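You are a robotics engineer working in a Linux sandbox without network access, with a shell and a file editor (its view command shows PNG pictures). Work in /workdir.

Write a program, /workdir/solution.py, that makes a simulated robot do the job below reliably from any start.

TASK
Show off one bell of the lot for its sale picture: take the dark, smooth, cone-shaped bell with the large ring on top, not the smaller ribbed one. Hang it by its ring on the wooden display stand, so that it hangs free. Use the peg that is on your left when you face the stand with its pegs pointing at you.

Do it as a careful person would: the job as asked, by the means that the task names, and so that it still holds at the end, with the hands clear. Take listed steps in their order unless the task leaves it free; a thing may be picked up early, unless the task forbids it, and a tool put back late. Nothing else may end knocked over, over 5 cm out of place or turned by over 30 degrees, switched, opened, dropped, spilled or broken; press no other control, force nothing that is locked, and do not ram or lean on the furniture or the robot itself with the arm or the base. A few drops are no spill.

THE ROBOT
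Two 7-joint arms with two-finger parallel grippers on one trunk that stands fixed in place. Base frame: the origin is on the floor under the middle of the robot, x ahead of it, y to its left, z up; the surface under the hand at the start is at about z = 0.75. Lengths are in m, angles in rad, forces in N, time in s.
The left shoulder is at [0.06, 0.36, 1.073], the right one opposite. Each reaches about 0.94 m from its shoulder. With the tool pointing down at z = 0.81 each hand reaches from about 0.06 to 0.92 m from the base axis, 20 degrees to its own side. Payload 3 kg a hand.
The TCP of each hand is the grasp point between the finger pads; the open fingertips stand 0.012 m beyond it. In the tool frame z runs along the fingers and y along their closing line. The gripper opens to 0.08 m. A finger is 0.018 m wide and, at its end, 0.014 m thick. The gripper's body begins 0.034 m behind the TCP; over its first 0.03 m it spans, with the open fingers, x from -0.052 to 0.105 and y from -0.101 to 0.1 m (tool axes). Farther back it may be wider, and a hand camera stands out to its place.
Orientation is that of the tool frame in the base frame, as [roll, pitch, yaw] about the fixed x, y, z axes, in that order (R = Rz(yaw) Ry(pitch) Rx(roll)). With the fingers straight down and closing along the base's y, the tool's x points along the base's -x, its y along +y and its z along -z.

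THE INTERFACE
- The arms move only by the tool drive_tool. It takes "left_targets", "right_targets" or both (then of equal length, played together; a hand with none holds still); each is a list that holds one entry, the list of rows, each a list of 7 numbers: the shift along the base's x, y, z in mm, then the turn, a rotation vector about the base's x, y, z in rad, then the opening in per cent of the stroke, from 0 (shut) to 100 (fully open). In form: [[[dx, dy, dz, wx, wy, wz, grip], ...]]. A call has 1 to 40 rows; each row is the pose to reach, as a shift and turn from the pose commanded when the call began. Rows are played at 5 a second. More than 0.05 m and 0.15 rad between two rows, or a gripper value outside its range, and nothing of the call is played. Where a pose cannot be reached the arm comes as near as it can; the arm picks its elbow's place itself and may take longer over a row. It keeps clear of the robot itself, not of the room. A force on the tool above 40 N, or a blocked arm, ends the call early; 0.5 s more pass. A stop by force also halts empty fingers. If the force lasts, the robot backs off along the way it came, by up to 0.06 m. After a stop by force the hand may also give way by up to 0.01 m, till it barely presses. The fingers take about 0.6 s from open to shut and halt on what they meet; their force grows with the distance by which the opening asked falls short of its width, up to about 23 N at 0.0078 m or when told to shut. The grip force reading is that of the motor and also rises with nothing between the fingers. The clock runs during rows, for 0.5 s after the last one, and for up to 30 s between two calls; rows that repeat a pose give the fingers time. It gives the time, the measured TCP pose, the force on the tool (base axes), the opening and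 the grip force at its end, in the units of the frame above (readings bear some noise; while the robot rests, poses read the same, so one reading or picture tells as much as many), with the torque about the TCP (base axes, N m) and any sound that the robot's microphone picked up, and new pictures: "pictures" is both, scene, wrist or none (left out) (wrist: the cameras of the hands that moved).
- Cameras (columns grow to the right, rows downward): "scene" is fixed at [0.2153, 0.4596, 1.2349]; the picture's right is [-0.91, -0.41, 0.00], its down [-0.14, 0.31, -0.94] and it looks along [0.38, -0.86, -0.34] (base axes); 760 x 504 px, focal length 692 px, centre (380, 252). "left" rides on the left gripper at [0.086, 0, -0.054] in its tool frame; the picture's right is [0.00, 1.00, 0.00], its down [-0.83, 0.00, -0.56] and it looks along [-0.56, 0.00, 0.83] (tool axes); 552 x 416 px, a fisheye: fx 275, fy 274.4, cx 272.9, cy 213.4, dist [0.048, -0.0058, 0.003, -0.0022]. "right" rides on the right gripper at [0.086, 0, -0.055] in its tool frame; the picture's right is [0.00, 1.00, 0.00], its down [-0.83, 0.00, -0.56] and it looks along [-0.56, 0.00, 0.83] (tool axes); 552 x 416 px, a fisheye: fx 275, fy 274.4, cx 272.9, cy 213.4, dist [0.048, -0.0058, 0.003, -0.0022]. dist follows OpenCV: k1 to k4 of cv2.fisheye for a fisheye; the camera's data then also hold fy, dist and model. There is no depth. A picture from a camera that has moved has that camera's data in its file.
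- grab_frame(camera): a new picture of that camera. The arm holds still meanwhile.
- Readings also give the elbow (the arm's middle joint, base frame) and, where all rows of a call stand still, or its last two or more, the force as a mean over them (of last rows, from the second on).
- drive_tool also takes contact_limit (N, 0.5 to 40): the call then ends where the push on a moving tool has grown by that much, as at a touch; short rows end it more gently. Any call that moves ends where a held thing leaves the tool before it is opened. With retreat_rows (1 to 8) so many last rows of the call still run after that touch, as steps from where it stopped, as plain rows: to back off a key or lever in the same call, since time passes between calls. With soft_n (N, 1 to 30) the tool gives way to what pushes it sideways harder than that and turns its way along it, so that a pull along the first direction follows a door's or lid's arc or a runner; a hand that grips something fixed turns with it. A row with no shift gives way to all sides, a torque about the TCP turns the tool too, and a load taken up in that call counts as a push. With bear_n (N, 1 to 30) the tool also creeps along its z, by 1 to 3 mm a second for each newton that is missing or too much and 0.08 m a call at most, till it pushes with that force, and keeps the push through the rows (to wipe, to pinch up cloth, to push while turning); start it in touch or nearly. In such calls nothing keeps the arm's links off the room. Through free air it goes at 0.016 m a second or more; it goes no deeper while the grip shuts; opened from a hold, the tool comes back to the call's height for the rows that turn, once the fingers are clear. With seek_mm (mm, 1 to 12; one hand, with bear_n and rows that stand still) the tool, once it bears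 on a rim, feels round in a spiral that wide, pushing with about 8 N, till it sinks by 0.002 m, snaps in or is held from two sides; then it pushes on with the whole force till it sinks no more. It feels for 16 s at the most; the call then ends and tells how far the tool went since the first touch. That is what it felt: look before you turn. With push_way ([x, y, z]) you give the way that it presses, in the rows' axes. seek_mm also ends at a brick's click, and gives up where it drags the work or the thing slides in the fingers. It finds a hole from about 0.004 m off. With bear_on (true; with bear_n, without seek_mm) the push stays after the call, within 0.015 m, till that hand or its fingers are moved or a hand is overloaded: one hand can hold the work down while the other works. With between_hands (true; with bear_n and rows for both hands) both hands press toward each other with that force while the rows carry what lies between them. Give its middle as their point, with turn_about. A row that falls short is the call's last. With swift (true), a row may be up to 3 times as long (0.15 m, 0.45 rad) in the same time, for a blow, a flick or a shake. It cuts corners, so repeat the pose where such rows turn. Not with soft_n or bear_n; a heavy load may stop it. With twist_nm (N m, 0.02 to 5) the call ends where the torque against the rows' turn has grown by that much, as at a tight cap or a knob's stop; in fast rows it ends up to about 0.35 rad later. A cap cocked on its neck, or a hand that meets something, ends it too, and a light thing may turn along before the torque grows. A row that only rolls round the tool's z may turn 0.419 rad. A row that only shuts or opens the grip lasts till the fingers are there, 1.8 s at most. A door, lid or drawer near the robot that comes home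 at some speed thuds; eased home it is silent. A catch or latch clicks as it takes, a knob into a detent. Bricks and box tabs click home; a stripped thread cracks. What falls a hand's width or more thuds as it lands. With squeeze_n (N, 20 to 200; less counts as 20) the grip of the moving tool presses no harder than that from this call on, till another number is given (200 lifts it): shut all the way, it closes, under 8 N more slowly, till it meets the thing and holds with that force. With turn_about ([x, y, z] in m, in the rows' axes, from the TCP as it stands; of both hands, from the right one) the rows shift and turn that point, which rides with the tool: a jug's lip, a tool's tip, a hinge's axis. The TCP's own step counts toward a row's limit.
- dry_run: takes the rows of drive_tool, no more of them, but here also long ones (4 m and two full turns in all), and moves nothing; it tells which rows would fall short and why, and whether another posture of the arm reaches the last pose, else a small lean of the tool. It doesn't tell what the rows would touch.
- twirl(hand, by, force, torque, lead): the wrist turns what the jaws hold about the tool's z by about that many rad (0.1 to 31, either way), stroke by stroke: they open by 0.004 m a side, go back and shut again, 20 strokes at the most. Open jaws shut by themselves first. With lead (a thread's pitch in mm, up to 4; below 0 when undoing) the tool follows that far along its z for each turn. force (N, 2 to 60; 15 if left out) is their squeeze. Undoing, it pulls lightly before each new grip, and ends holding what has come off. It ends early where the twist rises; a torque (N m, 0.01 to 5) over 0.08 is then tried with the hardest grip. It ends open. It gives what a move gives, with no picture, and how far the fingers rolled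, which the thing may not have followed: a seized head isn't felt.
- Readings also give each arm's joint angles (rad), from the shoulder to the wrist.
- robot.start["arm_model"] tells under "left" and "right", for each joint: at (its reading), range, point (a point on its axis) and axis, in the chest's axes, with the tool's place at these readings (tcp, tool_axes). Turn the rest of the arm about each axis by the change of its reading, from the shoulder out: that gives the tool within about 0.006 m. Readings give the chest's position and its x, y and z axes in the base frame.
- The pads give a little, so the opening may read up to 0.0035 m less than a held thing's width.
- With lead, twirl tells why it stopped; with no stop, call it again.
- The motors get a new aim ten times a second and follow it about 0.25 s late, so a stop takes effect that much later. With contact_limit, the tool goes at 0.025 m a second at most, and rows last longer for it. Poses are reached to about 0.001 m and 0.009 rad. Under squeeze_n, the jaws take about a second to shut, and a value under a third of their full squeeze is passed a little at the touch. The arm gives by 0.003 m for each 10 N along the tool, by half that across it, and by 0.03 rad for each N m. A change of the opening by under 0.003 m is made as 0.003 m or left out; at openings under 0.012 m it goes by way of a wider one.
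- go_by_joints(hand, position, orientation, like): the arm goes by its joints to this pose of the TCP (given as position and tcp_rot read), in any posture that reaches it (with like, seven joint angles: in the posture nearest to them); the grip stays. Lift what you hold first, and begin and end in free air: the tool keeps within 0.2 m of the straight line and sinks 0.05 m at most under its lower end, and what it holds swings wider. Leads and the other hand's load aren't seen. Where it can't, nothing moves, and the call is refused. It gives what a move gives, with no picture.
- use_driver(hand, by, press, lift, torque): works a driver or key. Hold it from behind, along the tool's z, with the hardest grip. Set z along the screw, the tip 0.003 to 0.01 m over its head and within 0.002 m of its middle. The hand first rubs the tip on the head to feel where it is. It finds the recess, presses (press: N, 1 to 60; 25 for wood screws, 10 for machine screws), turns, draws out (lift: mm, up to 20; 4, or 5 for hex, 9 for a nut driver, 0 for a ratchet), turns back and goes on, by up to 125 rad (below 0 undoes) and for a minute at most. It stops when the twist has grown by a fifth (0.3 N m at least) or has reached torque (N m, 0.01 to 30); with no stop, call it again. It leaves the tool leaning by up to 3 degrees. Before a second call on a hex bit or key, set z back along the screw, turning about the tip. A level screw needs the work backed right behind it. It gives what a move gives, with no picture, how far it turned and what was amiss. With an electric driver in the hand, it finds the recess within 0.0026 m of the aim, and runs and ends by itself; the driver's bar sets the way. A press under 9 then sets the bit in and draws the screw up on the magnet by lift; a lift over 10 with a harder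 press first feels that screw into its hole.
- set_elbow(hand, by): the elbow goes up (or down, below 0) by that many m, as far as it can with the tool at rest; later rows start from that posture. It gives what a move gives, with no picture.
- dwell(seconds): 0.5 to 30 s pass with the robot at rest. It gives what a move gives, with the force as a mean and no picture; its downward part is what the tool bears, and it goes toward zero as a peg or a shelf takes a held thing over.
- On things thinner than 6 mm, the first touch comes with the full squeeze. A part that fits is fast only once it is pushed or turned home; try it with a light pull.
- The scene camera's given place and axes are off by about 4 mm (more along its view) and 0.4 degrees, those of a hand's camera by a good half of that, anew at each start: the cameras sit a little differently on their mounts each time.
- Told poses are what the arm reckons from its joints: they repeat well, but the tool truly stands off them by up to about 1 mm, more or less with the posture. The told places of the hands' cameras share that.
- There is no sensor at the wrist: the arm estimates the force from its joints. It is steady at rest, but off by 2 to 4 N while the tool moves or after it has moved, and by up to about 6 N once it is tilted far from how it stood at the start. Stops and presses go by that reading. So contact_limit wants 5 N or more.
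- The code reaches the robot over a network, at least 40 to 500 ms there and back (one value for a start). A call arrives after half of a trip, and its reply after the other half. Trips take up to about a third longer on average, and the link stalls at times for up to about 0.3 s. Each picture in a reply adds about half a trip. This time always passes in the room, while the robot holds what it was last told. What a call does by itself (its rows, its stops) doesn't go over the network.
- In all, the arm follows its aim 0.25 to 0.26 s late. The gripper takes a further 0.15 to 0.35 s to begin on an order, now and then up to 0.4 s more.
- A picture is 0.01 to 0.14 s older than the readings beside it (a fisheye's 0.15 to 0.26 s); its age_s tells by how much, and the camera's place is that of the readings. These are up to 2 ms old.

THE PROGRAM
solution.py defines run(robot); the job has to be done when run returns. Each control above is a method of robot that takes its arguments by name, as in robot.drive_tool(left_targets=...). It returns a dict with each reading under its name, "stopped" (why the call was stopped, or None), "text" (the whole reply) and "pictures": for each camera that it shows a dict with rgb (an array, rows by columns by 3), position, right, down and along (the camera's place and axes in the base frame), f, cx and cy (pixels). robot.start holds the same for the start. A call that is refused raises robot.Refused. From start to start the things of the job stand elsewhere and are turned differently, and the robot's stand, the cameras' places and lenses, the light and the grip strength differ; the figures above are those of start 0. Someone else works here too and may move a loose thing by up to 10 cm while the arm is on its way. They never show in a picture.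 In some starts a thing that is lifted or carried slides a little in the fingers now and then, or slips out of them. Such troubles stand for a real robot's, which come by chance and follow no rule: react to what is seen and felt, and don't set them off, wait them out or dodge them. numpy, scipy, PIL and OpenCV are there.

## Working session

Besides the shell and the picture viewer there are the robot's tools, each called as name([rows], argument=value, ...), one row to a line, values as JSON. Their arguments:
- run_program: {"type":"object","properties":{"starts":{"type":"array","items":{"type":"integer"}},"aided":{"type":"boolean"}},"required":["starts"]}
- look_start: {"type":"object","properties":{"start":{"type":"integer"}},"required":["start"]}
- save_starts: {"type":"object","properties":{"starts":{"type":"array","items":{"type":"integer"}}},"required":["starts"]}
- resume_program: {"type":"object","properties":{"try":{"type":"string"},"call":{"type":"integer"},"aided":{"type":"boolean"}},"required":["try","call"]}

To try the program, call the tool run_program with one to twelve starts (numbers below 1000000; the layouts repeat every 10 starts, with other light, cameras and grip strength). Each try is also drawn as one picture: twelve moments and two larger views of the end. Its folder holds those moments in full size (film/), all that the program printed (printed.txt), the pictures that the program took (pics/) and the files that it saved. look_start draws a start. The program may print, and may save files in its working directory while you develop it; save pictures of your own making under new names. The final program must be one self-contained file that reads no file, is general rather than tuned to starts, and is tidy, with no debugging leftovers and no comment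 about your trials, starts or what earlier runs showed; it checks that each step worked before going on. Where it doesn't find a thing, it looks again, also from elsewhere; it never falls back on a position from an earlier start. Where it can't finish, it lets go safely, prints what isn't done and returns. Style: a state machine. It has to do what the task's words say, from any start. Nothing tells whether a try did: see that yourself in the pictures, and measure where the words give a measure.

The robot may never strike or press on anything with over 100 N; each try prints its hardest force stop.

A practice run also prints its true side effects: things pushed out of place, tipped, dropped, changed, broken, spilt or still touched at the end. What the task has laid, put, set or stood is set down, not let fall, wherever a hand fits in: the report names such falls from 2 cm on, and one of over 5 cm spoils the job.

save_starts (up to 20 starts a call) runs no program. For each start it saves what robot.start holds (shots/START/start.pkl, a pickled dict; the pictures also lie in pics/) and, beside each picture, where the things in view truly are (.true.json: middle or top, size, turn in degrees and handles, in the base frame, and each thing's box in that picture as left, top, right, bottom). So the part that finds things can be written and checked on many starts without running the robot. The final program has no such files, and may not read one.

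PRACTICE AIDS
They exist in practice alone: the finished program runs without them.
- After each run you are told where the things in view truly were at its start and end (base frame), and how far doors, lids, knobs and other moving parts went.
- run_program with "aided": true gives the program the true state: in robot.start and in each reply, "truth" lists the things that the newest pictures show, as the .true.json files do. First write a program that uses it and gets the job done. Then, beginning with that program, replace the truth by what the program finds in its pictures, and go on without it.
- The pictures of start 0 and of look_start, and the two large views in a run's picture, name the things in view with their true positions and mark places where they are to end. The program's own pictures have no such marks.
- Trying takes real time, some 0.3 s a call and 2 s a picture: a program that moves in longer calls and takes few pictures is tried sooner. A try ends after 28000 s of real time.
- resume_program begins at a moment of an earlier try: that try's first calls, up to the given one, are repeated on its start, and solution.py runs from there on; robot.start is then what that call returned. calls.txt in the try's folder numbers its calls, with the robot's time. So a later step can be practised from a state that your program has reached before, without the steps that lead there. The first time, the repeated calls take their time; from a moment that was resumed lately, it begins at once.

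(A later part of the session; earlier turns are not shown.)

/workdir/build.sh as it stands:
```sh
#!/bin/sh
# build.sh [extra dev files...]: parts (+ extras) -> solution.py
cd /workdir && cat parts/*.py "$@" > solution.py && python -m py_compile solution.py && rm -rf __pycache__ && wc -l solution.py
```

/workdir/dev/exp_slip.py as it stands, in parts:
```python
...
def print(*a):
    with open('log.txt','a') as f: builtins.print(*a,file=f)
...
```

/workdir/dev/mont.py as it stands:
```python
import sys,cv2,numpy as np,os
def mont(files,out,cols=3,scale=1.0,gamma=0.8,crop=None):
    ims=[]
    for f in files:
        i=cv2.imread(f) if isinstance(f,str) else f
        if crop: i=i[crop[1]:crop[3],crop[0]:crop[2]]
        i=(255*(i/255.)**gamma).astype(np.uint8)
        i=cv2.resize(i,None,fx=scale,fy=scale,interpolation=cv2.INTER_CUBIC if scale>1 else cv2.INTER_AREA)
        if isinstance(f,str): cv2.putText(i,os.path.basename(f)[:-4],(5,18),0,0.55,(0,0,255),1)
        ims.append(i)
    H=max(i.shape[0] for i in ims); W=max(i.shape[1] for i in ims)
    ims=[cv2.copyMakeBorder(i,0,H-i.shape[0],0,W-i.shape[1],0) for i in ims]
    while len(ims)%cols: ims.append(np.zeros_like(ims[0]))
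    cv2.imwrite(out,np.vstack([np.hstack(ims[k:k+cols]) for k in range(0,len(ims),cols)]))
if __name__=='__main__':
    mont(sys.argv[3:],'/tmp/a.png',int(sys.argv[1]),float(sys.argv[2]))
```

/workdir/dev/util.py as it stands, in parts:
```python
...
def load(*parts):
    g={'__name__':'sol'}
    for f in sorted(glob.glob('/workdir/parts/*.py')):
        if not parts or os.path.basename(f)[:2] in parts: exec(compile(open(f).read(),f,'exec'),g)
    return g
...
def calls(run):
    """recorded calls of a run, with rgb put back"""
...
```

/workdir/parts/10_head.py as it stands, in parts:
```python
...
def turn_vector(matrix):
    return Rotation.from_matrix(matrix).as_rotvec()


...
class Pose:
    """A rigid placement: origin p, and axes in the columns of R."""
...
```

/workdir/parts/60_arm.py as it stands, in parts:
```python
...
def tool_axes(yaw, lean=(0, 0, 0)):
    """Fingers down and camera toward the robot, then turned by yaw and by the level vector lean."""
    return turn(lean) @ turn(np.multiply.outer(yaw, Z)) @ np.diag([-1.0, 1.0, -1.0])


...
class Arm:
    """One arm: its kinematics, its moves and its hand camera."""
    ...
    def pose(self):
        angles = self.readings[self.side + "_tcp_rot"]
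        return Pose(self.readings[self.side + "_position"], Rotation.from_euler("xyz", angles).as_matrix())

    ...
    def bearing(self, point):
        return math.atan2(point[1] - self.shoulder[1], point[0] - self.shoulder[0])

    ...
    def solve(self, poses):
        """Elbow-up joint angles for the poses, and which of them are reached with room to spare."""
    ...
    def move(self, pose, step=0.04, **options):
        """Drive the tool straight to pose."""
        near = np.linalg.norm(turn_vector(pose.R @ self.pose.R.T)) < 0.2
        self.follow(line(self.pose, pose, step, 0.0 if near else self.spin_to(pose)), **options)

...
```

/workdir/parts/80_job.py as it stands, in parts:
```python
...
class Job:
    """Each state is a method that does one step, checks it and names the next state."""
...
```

```bash
cd /workdir && cat /tmp/a1.py; python /tmp/a1.py 019_start33 149 185 70; cat parts/40_find.py parts/50_map.py
```

```text
import sys; sys.path.insert(0,'/workdir/dev')
from util import *
g=load(); arms,V,T,stand=someviews(g,sys.argv[1],int(sys.argv[2]),int(sys.argv[3]))
p=np.array(T['ring top bell']['centre']); ims=[]
for v in V:
    c=v.project(p); d=np.linalg.norm(v.camera.p-p)
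    if v.lookup(v.usable,c): ims.append(draw(g,v,[],c,float(sys.argv[4])*275/d,300)); cv2.putText(ims[-1],str(v.call),(5,20),0,.6,(0,0,255),2)
mont(ims[:10],'/tmp/a.png',5,1,1)
# ---------------------------------------------------------- finding things

def table_grid(cell):
    """Cell middles over the mapped part of the table, indexed by x, then y."""
    xs, ys = (np.arange(low + cell / 2, high, cell) for low, high in zip(WORK_LO, WORK_HI))
    return np.stack(np.meshgrid(xs, ys, [0.0], indexing="ij"), -1)[:, :, 0]


def mean_over_views(views, images, points, unseen):
    """The mean of the images at points, over the views that show them."""
    total, count = np.full(points.shape[:-1], 0.1 * unseen), np.full(points.shape[:-1], 0.1)
    for view, image in zip(views, images):
        pixels = view.project(points)
        shown = view.lookup(view.usable, pixels)
        total += shown * view.lookup(image, pixels)
        count += shown
    return (total / count).astype(np.float32)


def peg_support(stand, views):
    """The share of the left peg along which some view shows a thin line of brass."""
    points = stand.apply(STAND.peg_point(np.linspace(0.003, 0.040, 12)))
    best = np.zeros(len(points))
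    for view in views:
        across = unit(np.cross(points - view.camera.p, points[-1] - points[0]))
        pixels = view.project(points + np.multiply.outer(np.arange(-4, 5) / 1000, across))
        brass = view.sample(view.brass, pixels)
        ridge = brass[3:6].max(0) - np.maximum(brass[0], brass[-1])
        best = np.maximum(best, ramp(ridge, 0.02, 0.06) * view.lookup(view.usable, pixels[4]))
    return best.mean()


def stand_support(fit):
    return float(fit.support @ fit.seen / max(fit.seen.sum(), 60))


def find_stand(views):
    """Match the base and the bar to the wood in the views. Gives a rough Fit, or None."""
    cell = 0.005
    grid = table_grid(cell)
    base, bar = STAND.BOXES[STAND.BASE], STAND.BOXES[STAND.BAR]
    woods = [view.wood for view in views]
    low = mean_over_views(views, woods, grid + (TABLE_Z + base[1, 2]) * Z, 0.3)
    high = mean_over_views(views, woods, grid + (TABLE_Z + bar[:, 2].mean()) * Z, 0.3)
    steps = np.arange(-24, 25) * cell
    around = np.stack(np.meshgrid(steps, steps, [0.0], indexing="ij"), -1)[:, :, 0]
    guesses = []
    for yaw in np.radians(np.arange(0, 360, 5)):
        score = 0
        for image, box in ((low, base), (high, bar)):
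            distance = distance_to_boxes(around @ turn(yaw * Z) + box[:, 2].mean() * Z, [box])
            inside, outside = distance < 0, (distance > 0.008) & (distance < 0.025)
            score += cv2.filter2D(image, -1, np.float32(inside / inside.sum() - 0.7 * outside / outside.sum()))
        index = np.unravel_index(score.argmax(), score.shape)
        guesses.append((score[index], Pose(grid[index] + TABLE_Z * Z, turn(yaw * Z))))
    guesses.sort(key=lambda guess: -guess[0])
    fits = [fit_pose(STAND, pose, views, [0.01, 0.01, 0.003, 0.003, 0.003, 0.1], (8, 5, 3))
            for score, pose in guesses[:3] if score > 0.9]
    return max(fits, key=stand_support, default=None)


def behind_stand(stand):
    """A test for which points the stand hides from a view."""
    def hidden(view, points):
        eye = stand.local(view.camera.p)
        return rays_hit_boxes(eye, stand.local(points) - eye, STAND.BOXES - [0, 0, 0.002], 1)
    return hidden


def bell_score(fit):
    """From 0 to 1: how well both the cone and its large ring are borne out."""
    cone = fit.support[BELL.CONE] * min(1, fit.seen[BELL.CONE] / 30)
    ring = fit.support[1:] @ fit.seen[1:] / max(fit.seen[1:].sum(), 12)
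    return math.sqrt(cone * ring)


def held_score(fit):
    """Like bell_score, for a bell that is known to be near and whose ring may be hidden."""
    return float(fit.support @ fit.seen / max(fit.seen.sum(), 50))


def floor_under(points, stand):
    on_base = (np.abs(stand.local(points)[..., :2]) < STAND.BOXES[STAND.BASE, 1, :2]).all(-1)
    return TABLE_Z + on_base * STAND.BOXES[STAND.BASE, 1, 2]


def dark_spots(views, table):
    """Places on the table where something dark of about the bell's size is."""
    cell = 0.003
    grid = table_grid(cell)
    grid[..., 2] = floor_under(grid, table.stand)
    dark = mean_over_views(views, [view.dark for view in views], grid + 0.01 * Z, 0.0)
    radius = np.hypot(*np.mgrid[-8:9, -8:9]) * cell
    disc, band = np.float32(radius < 0.008), np.float32((radius > 0.019) & (radius < 0.025))
    inner, outer = (cv2.filter2D(dark, -1, kernel / kernel.sum()) for kernel in (disc, band))
    merit = (inner - outer) * (inner > 0.45) * table.at(table.top, grid)
    peaks = (merit > 0.3) & (merit == ndimage.maximum_filter(merit, 5))
    return grid[peaks][np.argsort(-merit[peaks])][:30]


def views_of(point, views, hidden, count):
    """The nearest views that show point."""
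    points = point + 0.012 * np.vstack([np.eye(3), -np.eye(3)])
    showing = [view for view in views
               if (view.lookup(view.usable, view.project(points)) & ~hidden(view, points)).mean() > 0.8]
    return sorted(showing, key=lambda view: np.linalg.norm(view.camera.p - point))[:count]


def match_outline(poses, shifts, views):
    """The bell's poses, each at the shift at which it matches the views best; the best first."""
    matches = []
    for pose in poses:
        on_edge, seen = np.zeros((len(shifts), 2)), np.zeros(2)
        for view in views:
            eye, middle = view.camera.p, pose.apply(BELL.BODY_MIDDLE)
            gap = max(0.0014, 1.3 * np.linalg.norm(middle - eye) / view.focal[0])
            points, normals, parts = BELL.outline(pose.local(eye), gap)
            inset = np.where(parts == BELL.CONE, gap, BELL.WIRE_RADIUS)[:, None]
            moves = (view.project(middle + shifts) - view.project(middle))[:, None]
            inside, outside = (view.project(pose.apply(p)) + moves
                               for p in (points - inset * normals, points + gap * normals))
            shown = view.lookup(view.usable, outside)
            inside, outside = view.lookup(view.grey, inside), view.lookup(view.grey, outside)
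            edge = ramp((outside - inside) / (inside + 0.15), 0.05, 0.7)
            cone_and_ring = np.c_[parts == BELL.CONE, parts != BELL.CONE]
            on_edge += np.where(shown, edge, 0.3) @ cone_and_ring
            seen += cone_and_ring.sum(0)
        score = (on_edge / np.maximum(seen, 12) + 0.1).prod(1)
        matches.append((score.max(), pose.shifted(shifts[score.argmax()])))
    return [pose for _, pose in sorted(matches, key=lambda match: -match[0])]


def fit_best(poses, views, hidden, play, lifts=(0,)):
    """The best Fit from the poses, each of which may be off by a few mm, and in its tilt by play."""
    shifts = 0.0018 * np.array(list(itertools.product(range(-4, 5), range(-4, 5), lifts)))
    return max((fit_pose(BELL, pose, views, [0.004, 0.004, 0.002, play, play, 0.4], (3, 2.5, 2), hidden)
                for pose in match_outline(poses, shifts, views[:3])[:2]), key=bell_score)


def bell_at(spot, views, stand):
    """The best Fit of a standing or lying bell about a spot on the table, or None if it is out of view."""
    hidden = behind_stand(stand)
    views = views_of(spot + 0.012 * Z, views, hidden, 4)
    if not views:
        return None
    return max(fit_best(BELL.placements(spot, 0, 1, 6), views, hidden, 0.03),
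               fit_best(BELL.placements(spot, BELL.LYING_TILT, 24, 1), views, hidden, 0.15), key=bell_score)


def propped_bell_at(spot, views, stand):
    """The best Fit of a bell that leans on something in any way."""
    hidden = behind_stand(stand)
    fit = max((fit_best(BELL.placements(spot, tilt, 10 if tilt < 0.5 else 20, 4), views, hidden, 0.2, (0, 2, 5))
               for tilt in (0.2, 0.45, 0.8, 1.2, 1.55, 1.87, 2.2)), key=bell_score)
    for _ in range(2):
        middle = fit.pose.apply(BELL.BODY_MIDDLE)
        near = [fit.pose.turned(roll * fit.pose.R[:, 2], middle).turned(swing, middle)
                for roll in (-1, -0.5, 0, 0.5, 1) for swing in itertools.product((-0.12, 0, 0.12), repeat=3)]
        fit = max(fit, fit_best(near, views, hidden, 0.2, (-1, 0, 1)), key=bell_score)
    return fit


def is_dark(point, views):
    """Whether the views show something as dark as the bell at point."""
    points = point + 0.003 * np.array(list(itertools.product((-1, 0, 1), repeat=3)))
    return np.median([view.sample(view.grey, view.project(points), 1.0) for view in views]) < 0.23


# -------------------------------------------------------------- height map

class TableMap:
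    """The height of all that stands on the table but the stand and the bell.

    Space is free where a view looks through it onto the white table.
    """

    CELL = 0.004
    LAYERS = np.arange(0.003, 0.24, 0.005)
    VOTES = 9       # only so many of the newest views count, since things may be moved
    SLACK = 0.0032  # how far from a thing's outline a line of sight must pass
    WALL = 10.0

    def __init__(self, views, stand, bell=None):
        self.stand = stand
        self.grid = table_grid(self.CELL) + TABLE_Z * Z
        bare = mean_over_views(views, [view.bare > 0 for view in views], self.grid, 0.0) > 0.55
        self.top = self.table_area(bare)
        rim = self.grid[self.top & ~ndimage.binary_erosion(self.top)]
        self.on_table = ndimage.binary_erosion(self.top, disc(4))
        heights = self.carve([(view, self.table_in_view(view, rim)) for view in views[::-1]], bell)
        self.room = ndimage.distance_transform_edt(self.on_table & bare & (heights == 0)) * self.CELL
        self.inland = ndimage.distance_transform_edt(self.on_table) * self.CELL
        heights[~self.on_table & (self.grid[..., 0] > rim[:, 0].mean())] = self.LAYERS[-1]
        heights[self.grid[..., 0] > rim[:, 0].max() - 0.01] = self.WALL
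        self.clutter = np.float32(np.where(heights > 0, TABLE_Z + heights, 0))
        self.skyline = np.float32(TABLE_Z + heights)
        inside = stand.local(self.grid)[..., :2]
        for low, high in STAND.SOLIDS:
            under = ((inside > low[:2] - self.CELL) & (inside < high[:2] + self.CELL)).all(-1)
            self.skyline[under] = np.maximum(self.skyline[under], TABLE_Z + high[2])
        self.grown = {}

    @staticmethod
    def table_area(bare):
        """The cells within the hull of the largest white area."""
        regions, _ = ndimage.label(ndimage.binary_opening(bare, disc(2)))
        largest = regions == 1 + np.bincount(regions[regions > 0] - 1).argmax()
        hull = cv2.convexHull(np.argwhere(largest)[:, ::-1].astype(np.int32))
        return cv2.fillConvexPoly(np.zeros(bare.shape, np.uint8), hull, 1) > 0

    @staticmethod
    def table_in_view(view, rim):
        """The pixels whose lines of sight end on the table."""
        middle = rim.mean(0)
        rim = rim[np.argsort(np.arctan2(*(rim - middle).T[:2]))]
        mask = cv2.fillPoly(np.zeros(view.usable.shape, np.uint8), [view.project(rim).astype(np.int32)], 1)
        return view.usable & (mask > 0)

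    def solid(self, points, evidence, bell):
        """Which of the points no view shows to be free."""
        left, votes = np.arange(len(points)), np.zeros(len(points), int)
        for view, on_table in evidence:
            pixels = view.project(points[left])
            counts = view.lookup(on_table, pixels) & (votes[left] < self.VOTES)
            votes[left] += counts
            pixel = np.linalg.norm(points[left] - view.camera.p, axis=1) / view.focal[0]
            left = left[~(counts & ((view.lookup(view.bare, pixels) - 0.5) * pixel > self.SLACK))]
        left = left[distance_to_boxes(self.stand.local(points[left]), STAND.SOLIDS) > 0.009]
        if bell is not None:
            left = left[BELL.distance(bell.local(points[left])) > 0.006]
        solid = np.zeros(len(points), bool)
        solid[left] = True
        return solid

    def carve(self, evidence, bell):
        """Heights of the solid columns, with what overhangs beside them."""
        footed = np.zeros_like(self.on_table)
        footed[self.on_table] = self.solid(self.grid[self.on_table] + self.LAYERS[0] * Z, evidence, bell)
        near = ndimage.binary_dilation(footed, disc(4)) & self.on_table
        voxels = self.grid[near][:, None] + self.LAYERS[:, None] * Z
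        solid = self.solid(voxels.reshape(-1, 3), evidence, bell).reshape(voxels.shape[:2])
        stacked = np.zeros(near.shape, np.float32)
        bridged = footed[near][:, None] & ndimage.maximum_filter1d(solid, 5)
        stacked[near] = ((np.logical_and.accumulate(bridged, 1) & solid) * self.LAYERS).max(1)
        solid &= self.LAYERS <= cv2.dilate(stacked, disc(4))[near][:, None]
        heights = np.zeros(near.shape)
        heights[near] = (solid * (self.LAYERS + 0.002)).max(1)
        return heights

    def at(self, image, points):
        rows, columns = (np.clip((points[..., k] - float(WORK_LO[k])) / self.CELL, 0, image.shape[k] - 1).astype(np.int32)
                         for k in (0, 1))
        return image.take(rows * image.shape[1] + columns)

    def above(self, points, aside, everything=False):
        """How high each point is above the clutter within aside of it, or above the stand and the table too."""
        key = round(aside / self.CELL), everything
        if key not in self.grown:
            self.grown[key] = cv2.dilate(self.skyline if everything else self.clutter, disc(key[0]))
        return points[..., 2] - self.at(self.grown[key], points)
```

View /tmp/a.png

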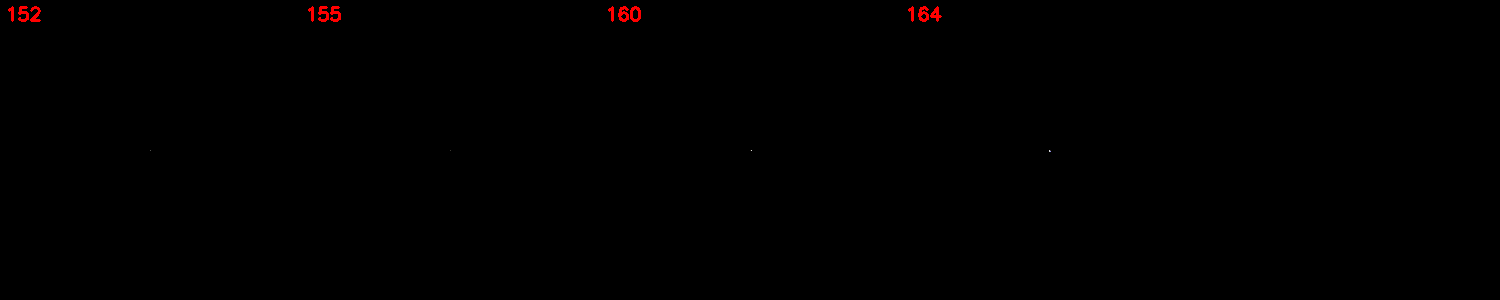

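```bash
cd /workdir && python /tmp/a1.py 019_start33 149 185 0.07; sed -n '/^\[150\]/,/^\[200\]/p' runs/019_start33/log.txt | cut -c1-150 | head -24
```

```text
[150] set_down ==> SEARCH t=289 left w=0.0459 TRUE [0.332, -0.172, 0.774] y-3 t0 (4.1s)
[164] calibrate right stand [550.8  34.8 750. ] tilt 0 mount [ 0.7  3.5 -1.4  0.4 -3.3 -2.3] (4.2s)
[165] inspect spot [ 0.332 -0.172] -> None (4.3s)
[174] propped_bell_at 0.58 [604.  107.2 754.5] tilt 16 (5.2s)
[174] inspect spot [0.608 0.116] -> None (5.8s)
[182] propped_bell_at 0.49 [596.5 113.3 766.5] tilt 105 (4.6s)
[182] inspect spot [0.605 0.115] -> None (5.0s)
[221] inspect spot [0.955 0.225] -> None (0.8s)
[229] inspect spot [ 0.821 -0.624] -> None (0.8s)
[237] propped_bell_at 0.45 [764.5 161.3 767.4] tilt 115 (5.5s)
[237] inspect spot [0.765 0.166] -> None (6.2s)
[259] propped_bell_at 0.40 [723.5 434.  774.1] tilt 130 (5.5s)
[259] inspect spot [0.725 0.434] -> None (6.1s)
[261] inspect spot [0.209 0.609] -> None (0.0s)
[261] setback the bell with the large ring was not found (0.0s)
[261] search ==> SEARCH t=545 left w=0.0459 TRUE [0.332, -0.172, 0.774] y-3 t0 (49.5s)
[271] inspect spot [ 0.332 -0.172] -> None (0.1s)
[279] propped_bell_at 0.56 [603.7 107.8 754.8] tilt 15 (5.3s)
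[279] inspect spot [0.603 0.114] -> None (5.9s)
[287] propped_bell_at 0.55 [605.3 109.5 751.1] tilt 15 (5.2s)
[287] inspect spot [0.605 0.117] -> None (5.8s)
[305] inspect spot [ 0.821 -0.628] -> None (0.8s)
[335] propped_bell_at 0.48 [947.1 217.9 773.7] tilt 124 (5.7s)
[335] inspect spot [0.953 0.227] -> None (6.4s)
```

View /tmp/a.png

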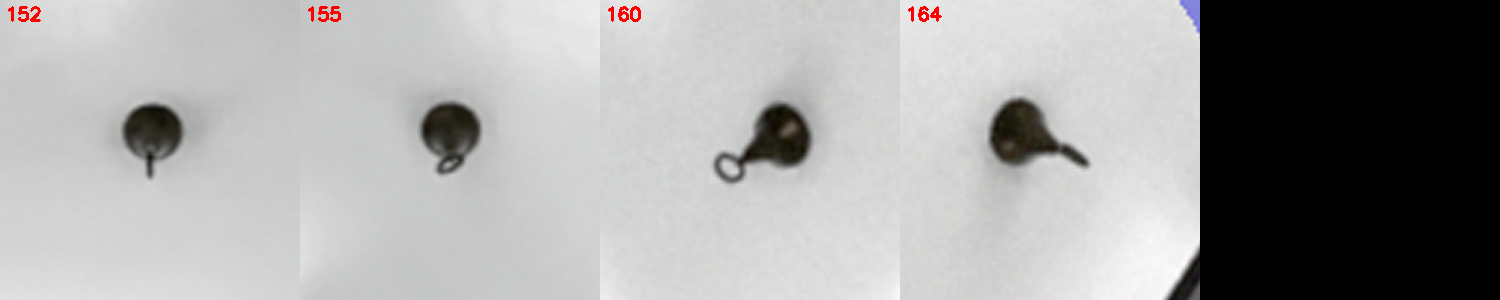

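```bash
cd /workdir && cat > /tmp/b2.py <<'E'
import sys; sys.path.insert(0,'/workdir/dev')
from util import *
np.set_printoptions(precision=2,suppress=True,linewidth=200)
g=load(); globals().update({k:v for k,v in g.items() if not k.startswith('__')})
R=dict(pickle.load(open('/workdir/runs/019_start33/calls.pkl','rb'))[0][2]); arms=[Arm(None,s,R) for s in('left','right')]
a=arms[1]; print(a.low,a.high,a.shoulder)
for z in (0.79,0.9,1.0,1.05):
  for span in (0.25,0.3,0.33,0.36,0.4):
    p=a.shoulder*[1,1,0]+[span*.82,span*.57,z]
    P=[Pose(p,tool_axes(a.bearing(p)+t)) for t in (1.5,0,-1.5)]
    j,ok=a.solve(P); print(z,span,ok,j[1])
E
python /tmp/b2.py; python /tmp/a2.py 019_start33 162 168; cat parts/10_head.py | sed -n 1,45p; sed -n 1,60p parts/30_view.py
```

```text
[-2.86 -1.73 -2.86  0.47 -2.86 -0.58 -3.65] [2.86 1.73 2.86 3.04 2.86 3.12 2.08] [ 0.06 -0.36  1.07]
0.79 0.25 [False False False] [ 0.61  0.05 -0.    3.14  0.   -0.05 -0.  ]
0.79 0.3 [False False False] [ 0.61  0.11 -0.    3.   -0.01  0.03  0.01]
0.79 0.33 [ True  True  True] [ 0.61  0.15 -0.    2.91 -0.    0.08  0.  ]
0.79 0.36 [ True  True  True] [ 0.61  0.19 -0.    2.82 -0.    0.13  0.  ]
0.79 0.4 [ True  True  True] [ 0.61  0.25 -0.    2.7  -0.    0.19  0.  ]
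0.9 0.25 [False False False] [ 0.61 -0.65  0.    3.18 -0.    0.61  0.  ]
0.9 0.3 [False False False] [ 0.61 -0.43  0.    3.03 -0.    0.54  0.  ]
0.9 0.33 [False False False] [ 0.61 -0.32  0.    2.94 -0.    0.52  0.  ]
0.9 0.36 [ True  True  True] [ 0.61 -0.23  0.    2.85 -0.    0.52  0.  ]
0.9 0.4 [ True  True  True] [ 0.61 -0.11  0.    2.73 -0.    0.53  0.  ]
1.0 0.25 [False False False] [ 0.61 -0.97  0.    3.05 -0.    1.07  0.  ]
1.0 0.3 [False False False] [ 0.61 -0.73  0.    2.92 -0.    0.95  0.  ]
1.0 0.33 [ True  True  True] [ 0.61 -0.6   0.    2.84 -0.    0.9   0.  ]
1.0 0.36 [ True  True  True] [ 0.61 -0.49  0.    2.76 -0.    0.87  0.  ]
1.0 0.4 [ True  True  True] [ 0.61 -0.35  0.    2.64 -0.    0.85  0.  ]
1.05 0.25 [False False False] [ 0.61 -1.03  0.    2.94 -0.    1.23  0.  ]
1.05 0.3 [ True  True  True] [ 0.61 -0.8   0.    2.83 -0.    1.11  0.  ]
1.05 0.33 [ True  True  True] [ 0.61 -0.68  0.    2.76 -0.    1.07  0.  ]
1.05 0.36 [ True  True  True] [ 0.61 -0.57  0.    2.68 -0.    1.03  0.  ]
1.05 0.4 [ True  True  True] [ 0.61 -0.43  0.    2.57 -0.    1.    0.  ]
163 drive r t317.8 [0.574, -0.019, 1.04] [ 3.14  0.   -1.16] [-0.11  0.32  0.77  1.84 -0.25  1.09 -1.24] [ 0.22 -0.32  1.36] w 0.08
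165 set_e r t323.1 [0.574, -0.019, 1.04] [ 3.14  0.   -1.16] [ 0.29  0.25  0.33  1.84 -0.09  1.07 -1.34] [ 0.2  -0.29  1.36] w 0.08
166 drive r t326.8 [0.399, -0.4, 1.104] [-3.13 -0.   -2.77] [-0.17 -0.68  0.05  2.62  0.03  1.21 -0.51] [-0.07 -0.33  1.37] w 0.08
167 drive r t328.4 [0.36, -0.45, 1.12] [ 3.14 -0.    3.14] [-0.31 -0.79  0.02  2.64  0.02  1.29 -0.3 ] [-0.1  -0.31  1.35] w 0.08
168 set_e l t329.7 [0.36, 0.449, 1.12] [-3.14 -0.    3.13] [ 0.07 -0.83 -0.29  2.63 -0.22  1.32 -0.08] [-0.12  0.4   1.34] w 0.0459
"""Hang the ring-top bell by its ring on the left peg of the display stand.

The hand cameras fit outline models of the bell and the stand, and carve a
height map of everything else. The ring is pinched edge to edge, which leaves
its hole free, and is threaded onto the peg. A bell that lies on its side is
first taken by its rim and stood up. Lengths are in m, angles in rad.
"""
import contextlib
import functools
import itertools
import math
from collections import namedtuple
from enum import Enum, auto

import cv2
import numpy as np
from scipy import ndimage
from scipy.interpolate import PchipInterpolator
from scipy.spatial.transform import Rotation

TABLE_Z = 0.75
FREE_Z = 1.04                         # a tool at this height clears all that is on the table
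WORK_LO = np.array([0.14, -0.90])     # the part of the table that is mapped
WORK_HI = np.array([1.24, 0.90])
STROKE = 0.08                         # the gripper's full opening
FINGERTIP = 0.012                     # how far the fingertips stand beyond the TCP
LEAST_HELD_WIDTH = 0.0012
X, Y, Z = np.eye(3)


# ---------------------------------------------------------------- geometry

def unit(v):
    return v / (np.linalg.norm(v, axis=-1, keepdims=True) + 1e-12)


def turn(vector):
    """The rotation matrix of a rotation vector, or those of an array of them."""
    vector = np.asarray(vector, float)
    if vector.ndim == 1:
        return cv2.Rodrigues(vector)[0]
    return Rotation.from_rotvec(vector.reshape(-1, 3)).as_matrix().reshape(*vector.shape, 3)


def turn_vector(matrix):
# ---------------------------------------------------------------- pictures

class View:
    """A picture with its camera.

    mount is the camera's correction (shift and turn in its own axes); all
    views of one camera share it. tool and width tell where the fingers are.
    """

    def __init__(self, picture, mount, tool=None, width=0.0):
        u, _, vt = np.linalg.svd(np.array([picture["right"], picture["down"], picture["along"]], float).T)
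        self.told = Pose(picture["position"], u @ vt)
        self.mount, self.tool, self.width = mount, tool, width
        self.focal = np.array([picture["f"], picture.get("fy", picture["f"])], float)
        self.middle = np.array([picture["cx"], picture["cy"]], float) - 0.5
        self.dist = np.array(picture["dist"], float) if picture.get("model") == "fisheye" else None
        rgb = picture["rgb"].astype(np.float32)
        self.size = np.array(rgb.shape[1::-1])
        self.usable = self.usable_pixels()
        self.rgb = rgb / self.table_white(rgb)
        self.grey = self.rgb @ np.float32([0.5, 0.35, 0.15])
        red, green, blue = np.moveaxis(cv2.GaussianBlur(self.rgb, (0, 0), 0.9), -1, 0)
        light = (red + green + blue) / 3
        redness = (red - green) / (light + 0.05)
        self.wood = ramp(redness, 0.05, 0.13) * ramp(light, 0.70, 0.55) * ramp(green - blue, 0.14, 0.08)
        self.dark = ramp(self.grey, 0.55, 0.25) * (1 - 0.8 * ramp(red - green, 0.03, 0.07))
        self.brass = np.minimum(red, green * 1.15) - blue
        self.bare = self.bare_depth()

    @property
    def camera(self):
        return self.told @ Pose(self.mount[:3], turn(self.mount[3:]))

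    def project(self, points):
        q = self.camera.local(points)
        side = np.hypot(q[..., 0], q[..., 1]) + 1e-12
        angle = np.minimum(np.arctan2(side, q[..., 2]), 1.45)
        if self.dist is None:
            radius = np.tan(angle)
        else:
            radius = angle * np.polyval(np.r_[self.dist[::-1], 1], angle * angle)
        return q[..., :2] * (radius / side)[..., None] * self.focal + self.middle

    def sample(self, image, pixels, outside=0.0):
        """Interpolated values of image at the pixels."""
        return ndimage.map_coordinates(image, [pixels[..., 1], pixels[..., 0]], order=1, cval=outside,
                                       output=np.float32)

    def lookup(self, image, pixels):
        """Values of image at the nearest pixels; the picture's rim stands for all beyond it."""
        index = np.clip(pixels + 0.5, 0, self.size - 1).astype(np.int32)
        return image[index[..., 1], index[..., 0]]

    def usable_pixels(self):
        """Pixels that show the room, not the lens's dark corners or the hand itself."""
        columns, rows = self.size
        mask = np.zeros((rows, columns), np.uint8)
        mask[2:-2, 2:-2] = 1
        if self.tool is None:
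            return mask > 0
```

```bash
cd /workdir && cat > dev/exp_reach.py <<'E'

def run(robot):
    np.set_printoptions(precision=3, suppress=True, linewidth=200)
    job = Job(robot); arm = job.arms[0]
    b, dip = -0.55, 0.04
    out = np.array([math.cos(b), math.sin(b), 0]); side = np.cross(Z, out)
    way = out * math.cos(dip) - Z * math.sin(dip)
    for yaw, off in ((math.pi, 23), (math.pi, 13), (math.pi/2, 33)):
        lean = math.pi / 2 - dip - math.radians(off)
        R = tool_axes(b + yaw, -lean * side)
        try:
            arm.move(Pose(arm.shoulder + 0.85 * way, R))
        except Blocked as e: print("blocked", e)
        for d in (0.90, 0.92, 0.93, 0.935, 0.94, 0.945, 0.95, 0.96):
            goal = Pose(arm.shoulder + d * way, R); s = arm.pose
            row = np.r_[1000 * (goal.p - s.p), turn_vector(goal.R @ s.R.T)]
            rows = [[*(row / 2), 40.0], [*row, 40.0], [*row, 40.0]]
            dry = robot.dry_run(left_targets=[[list(map(float, r)) for r in rows]])["text"]
            t = arm.readings["time_s"]
            try:
                rep = robot.drive_tool(left_targets=[[list(map(float, r)) for r in rows]]); arm.readings.update(rep)
            except robot.Refused as e: print("refused", e); continue
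            j, ok = arm.solve([goal])
            print(off, d, "got %.4f" % np.linalg.norm(arm.pose.p - arm.shoulder), "miss", 1000 * (arm.pose.p - goal.p), "turn", turn_vector(arm.pose.R @ R.T), arm.joints, "model", j[0, 3].round(2), ok, np.array(arm.readings["left_force"]), rep["stopped"], "dt %.1f" % (arm.readings["time_s"] - t), "|", dry[:90].replace("\n", " "))
        try: arm.move(Pose(arm.shoulder + 0.85 * way, R), 0.02)
        except Blocked as e: print("blocked", e)
E
./build.sh dev/exp_reach.py
```

```text
1852 solution.py
```

run_program(starts=[7], aided=true)

```text
start 7: the program ran to its end; ended at 58 s after 58 calls; force stops 0; side effects: bell stand was pushed out of place; picture: runs/020_start7/film.png
truly, at the start (base frame, m): ring top bell middle [0.843, 0.061, 0.774], turned 98.0 degrees; left peg of the display stand top [0.623, -0.074, 0.939], turned 104.0 degrees; postal scale tare button middle [0.644, -0.285, 0.769], slid to -0.0 (shut 0.0, open 0.002); pen middle [0.665, -0.375, 0.755], turned -30.0 degrees; display stand middle [0.609, -0.026, 0.849], turned 104.0 degrees; postal scale middle [0.73, -0.23, 0.759], turned -90.0 degrees
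truly, at the end (base frame, m): ring top bell middle [0.843, 0.061, 0.774], turned 98.0 degrees; left peg of the display stand top [0.698, -0.122, 0.939], turned 96.0 degrees; display stand middle [0.691, -0.073, 0.849], turned 96.0 degrees; makeup brush middle [0.89, -0.12, 0.766], turned -10.0 degrees; postal scale middle [0.732, -0.238, 0.759], turned -86.0 degrees; long white box lid middle [0.98, -0.23, 0.795], turned -87.0 degrees; bead chain middle [0.942, 0.023, 0.758], turned -90.0 degrees; small chain bell clapper middle [0.813, 0.116, 0.753], turned to 0.0 degrees (shut -26.0, open 26.0); small chain bell middle [0.826, 0.119, 0.756], turned to -0.2 degrees (shut 0.0, open 360.0); medium chain bell clapper middle [0.886, 0.095, 0.754], turned to 0.0 degrees (shut -25.0, open 25.0); large chain bell middle [0.933, 0.074, 0.759], turned to 0.3 degrees (shut 0.0, open 360.0); medium chain bell middle [0.9, 0.097, 0.757], turned to -1.3 degrees (shut 0.0, open 360.0); postal scale tare button middle [0.65, -0.298, 0.769], slid to -0.0 (shut 0.0, open 0.002); long white box middle [0.98, -0.23, 0.776], turned -87.0 degrees; mini cow bell clip jaw middle [0.922, 0.164, 0.793], turned to -0.0 degrees (shut 0.0, open 32.0); mini cow bell clip middle [0.927, 0.165, 0.787], turned to -0.6 degrees (shut -55.0, open 55.0)
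truly, parts that move: postal scale tare button slides from 0 (shut) to 2 (open) mm: -0 at the start, -0 to -0 on the way, -0 at the end; small chain bell clapper turns from -26 (shut) to 26 (open) degrees: 0 at the start, 0 to 0 on the way, 0 at the end; small chain bell turns from 0 (shut) to 360 (open) degrees: -0.2 at the start, -0.2 to -0.2 on the way, -0.2 at the end; tiny chain bell turns from 0 (shut) to 360 (open) degrees: 0 at the start, 0 to 0 on the way, 0 at the end; medium chain bell clapper turns from -25 (shut) to 25 (open) degrees: 0 at the start, 0 to 0 on the way, 0 at the end; mini cow bell clip jaw turns from 0 (shut) to 32 (open) degrees: -0 at the start, -0 to -0 on the way, -0 at the end; mini cow bell clip jaw turns from 0 (shut) to 32 (open) degrees: -0 at the start, -0 to -0 on the way, -0 at the end; medium chain bell turns from 0 (shut) to 360 (open) degrees: -1.3 at the start, -1.3 to -1.3 on the way, -1.3 at the end
.356  0.014  0.564 -0.009 -0.084 -3.143] model 0.57 [False] [-0.6  1.3 -0.7] None dt 1.9 | left hand would fall short: row 2, 3 (row 2: the arm is stretched; short by 0.006 m and 0.
13 0.95 got 0.9398 miss [-8.522  5.668  0.09 ] turn [-0.003  0.002 -0.   ] [ 0.545  1.414  0.014  0.461 -0.019 -0.037 -3.133] model 0.8 [False] [-1.5  3.3 -1.7] None dt 1.6 | left hand would fall short: row 1, 2, 3 (row 1: the arm is stretched; short by 0.005 m and
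13 0.96 got 0.9399 miss [-16.841  10.99    0.79 ] turn [-0.003  0.002 -0.   ] [ 0.545  1.414  0.016  0.461 -0.019 -0.037 -3.135] model 0.19 [False] [-1.5  3.6 -1.5] None dt 0.8 | left hand would fall short: row 1, 2, 3 (row 1: the arm is stretched; short by 0.01 m and 
33 0.9 got 0.9004 miss [0.57  0.054 0.39 ] turn [-0.002  0.    -0.   ] [ 0.948  1.065 -0.641  1.031  1.112  0.302  0.967] model 1.14 [ True] [-0.5  1.9 -0.7] None dt 1.7 | every row is in reach
33 0.92 got 0.9199 miss [-0.267 -0.3    0.09 ] turn [0.    0.    0.002] [ 0.894  1.173 -0.684  0.848  1.049  0.367  1.098] model 0.94 [ True] [-0.6  1.6 -1.1] None dt 1.3 | every row is in reach
33 0.93 got 0.9292 miss [-0.386  0.822 -0.01 ] turn [0.    0.    0.002] [ 0.848  1.243 -0.709  0.719  1.012  0.408  1.18 ] model 0.8 [ True] [-1.   2.1 -0.5] None dt 1.2 | every row is in reach
33 0.935 got 0.9356 miss [ 0.255 -0.766 -0.51 ] turn [-0.001  0.002  0.002] [ 0.798  1.314 -0.735  0.578  0.969  0.454  1.271] model 0.7 [ True] [ 0.1  0.3 -1.7] None dt 1.3 | every row is in reach
33 0.94 got 0.9391 miss [-0.504  0.945  0.29 ] turn [ 0.001 -0.003 -0.003] [ 0.681  1.323 -0.456  0.469  0.588  0.443  1.398] model 0.5 [False] [ 0.3  1.5 -0.7] None dt 1.5 | every row is in reach
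33 0.945 got 0.9388 miss [-5.463  2.856  0.39 ] turn [ 0.001 -0.003 -0.005] [ 0.668  1.332 -0.426  0.449  0.546  0.449  1.415] model 0.63 [False] [-0.4  1.4 -0.9] None dt 1.1 | left hand would fall short: row 2, 3 (row 2: the arm is stretched; short by 0.005 m and 0.
33 0.95 got 0.9391 miss [-9.122  6.068 -0.11 ] turn [ 0.002 -0.001 -0.005] [ 0.665  1.332 -0.414  0.449  0.534  0.447  1.417] model 0.55 [False] [ 0.3  0.9 -0.1] None dt 0.8 | left hand would fall short: row 1, 2, 3 (row 1: the arm is stretched; short by 0.005 m and
33 0.96 got 0.9391 miss [-17.641  11.29    0.39 ] turn [ 0.002 -0.001 -0.005] [ 0.665  1.33  -0.414  0.449  0.532  0.449  1.417] model 0.4 [False] [ 0.2  1.  -0.2] None dt 0.9 | left hand would fall short: row 1, 2, 3 (row 1: the arm is stretched; short by 0.01 m and
```

```bash
cd /workdir && ./build.sh dev/hooks.py dev/trace.py; head -15 runs/020_start7/printed.txt | cut -c1-215
```

```text
1903 solution.py
23 0.9 got 0.9003 miss [ 0.57   0.354 -0.31 ] turn [-0.004 -0.005  0.002] [ 0.464  0.99   0.012  1.094 -0.7   -0.101 -2.484] model 1.18 [ True] [0.  2.1 0.7] None dt 1.7 | every row is in reach
23 0.92 got 0.9201 miss [-0.067 -0.3    0.69 ] turn [ 0.003 -0.002  0.001] [ 0.41   1.096  0.159  0.92  -0.688  0.007 -2.613] model 0.99 [ True] [-0.1  1.9 -0.8] None dt 1.3 | every row is in reach
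23 0.93 got 0.9295 miss [-0.186  0.722 -0.51 ] turn [-0.001  0.005  0.003] [ 0.396  1.169  0.237  0.808 -0.661  0.065 -2.698] model 0.87 [ True] [-0.8  3.2 -1. ] None dt 1.2 | every row is in reach
23 0.935 got 0.9354 miss [-0.145 -0.966  0.09 ] turn [-0.003 -0.004 -0.001] [ 0.403  1.225  0.267  0.716 -0.646  0.096 -2.747] model 0.79 [ True] [-1.2  2.2 -1.3] None dt 1.3 | every row is in reach
23 0.94 got 0.9397 miss [-0.204  0.245 -0.31 ] turn [ 0.004 -0.001  0.001] [ 0.408  1.279  0.309  0.625 -0.62   0.147 -2.819] model 0.69 [ True] [ 0.3  1.7 -1.3] None dt 1.3 | every row is in reach
23 0.945 got 0.9441 miss [-0.663  0.656  0.49 ] turn [-0.     0.007 -0.001] [ 0.517  1.353  0.098  0.471 -0.154  0.195 -3.079] model 0.47 [False] [-0.4  2.3 -1.8] None dt 1.4 | every row is in reach
23 0.95 got 0.9441 miss [-4.622  3.668  1.09 ] turn [-0.001  0.007  0.001] [ 0.525  1.342  0.068  0.489 -0.106  0.187 -3.096] model 0.28 [False] [-0.9  3.6 -1.8] None dt 1.0 | left hand would fall short: row 1, 2, 3
23 0.96 got 0.9440 miss [-13.341   8.79    1.19 ] turn [0.    0.006 0.   ] [ 0.525  1.342  0.068  0.487 -0.108  0.188 -3.094] model 0.65 [False] [-1.   3.5 -1.8] None dt 0.9 | left hand would fall short: row 1, 2, 3
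13 0.9 got 0.9000 miss [ 0.07  -0.246  4.09 ] turn [-0.004 -0.004  0.005] [ 0.597  1.045 -0.126  1.131 -0.122 -0.346 -2.923] model 1.14 [ True] [-1.   2.6 -0.8] stopped in row 3 (left hand): the arm was blocked; the
13 0.92 got 0.9079 miss [-9.367  7.5    4.99 ] turn [-0.003 -0.003  0.005] [ 0.581  1.082 -0.11   1.059 -0.138 -0.311 -2.92 ] model 0.94 [ True] [-1.2  2.1 -1.9] stopped in row 3 (left hand): the arm was blocked (fo
13 0.93 got 0.9294 miss [-0.386  0.022  7.39 ] turn [-0.007 -0.01   0.006] [ 0.553  1.225 -0.07   0.794 -0.161 -0.195 -2.922] model 0.8 [ True] [-1.1  3.8  0.6] stopped in row 3 (left hand): the arm was blocked (for
13 0.935 got 0.9352 miss [0.955 0.934 2.59 ] turn [-0.004 -0.001 -0.001] [ 0.524  1.295  0.002  0.672 -0.194 -0.133 -2.957] model 0.7 [ True] [-1.8  1.9 -0.4] None dt 1.2 | every row is in reach
13 0.94 got 0.9379 miss [-1.904  0.845  0.69 ] turn [-0.004  0.    -0.   ] [ 0.522  1.34   0.021  0.592 -0.194 -0.096 -2.971] model 0.51 [False] [-0.1  2.2 -1.2] stopped in row 3 (left hand): the arm was blocked (fo
13 0.945 got 0.9387 miss [-4.963  3.856  1.39 ] turn [-0.003  0.001  0.001] [ 0.545  1.356  0.014  0.564 -0.009 -0.084 -3.143] model 0.57 [False] [-0.6  1.3 -0.7] None dt 1.9 | left hand would fall short: row 2, 3 (
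13 0.95 got 0.9398 miss [-8.522  5.668  0.09 ] turn [-0.003  0.002 -0.   ] [ 0.545  1.414  0.014  0.461 -0.019 -0.037 -3.133] model 0.8 [False] [-1.5  3.3 -1.7] None dt 1.6 | left hand would fall short: row 1, 2, 3 
```

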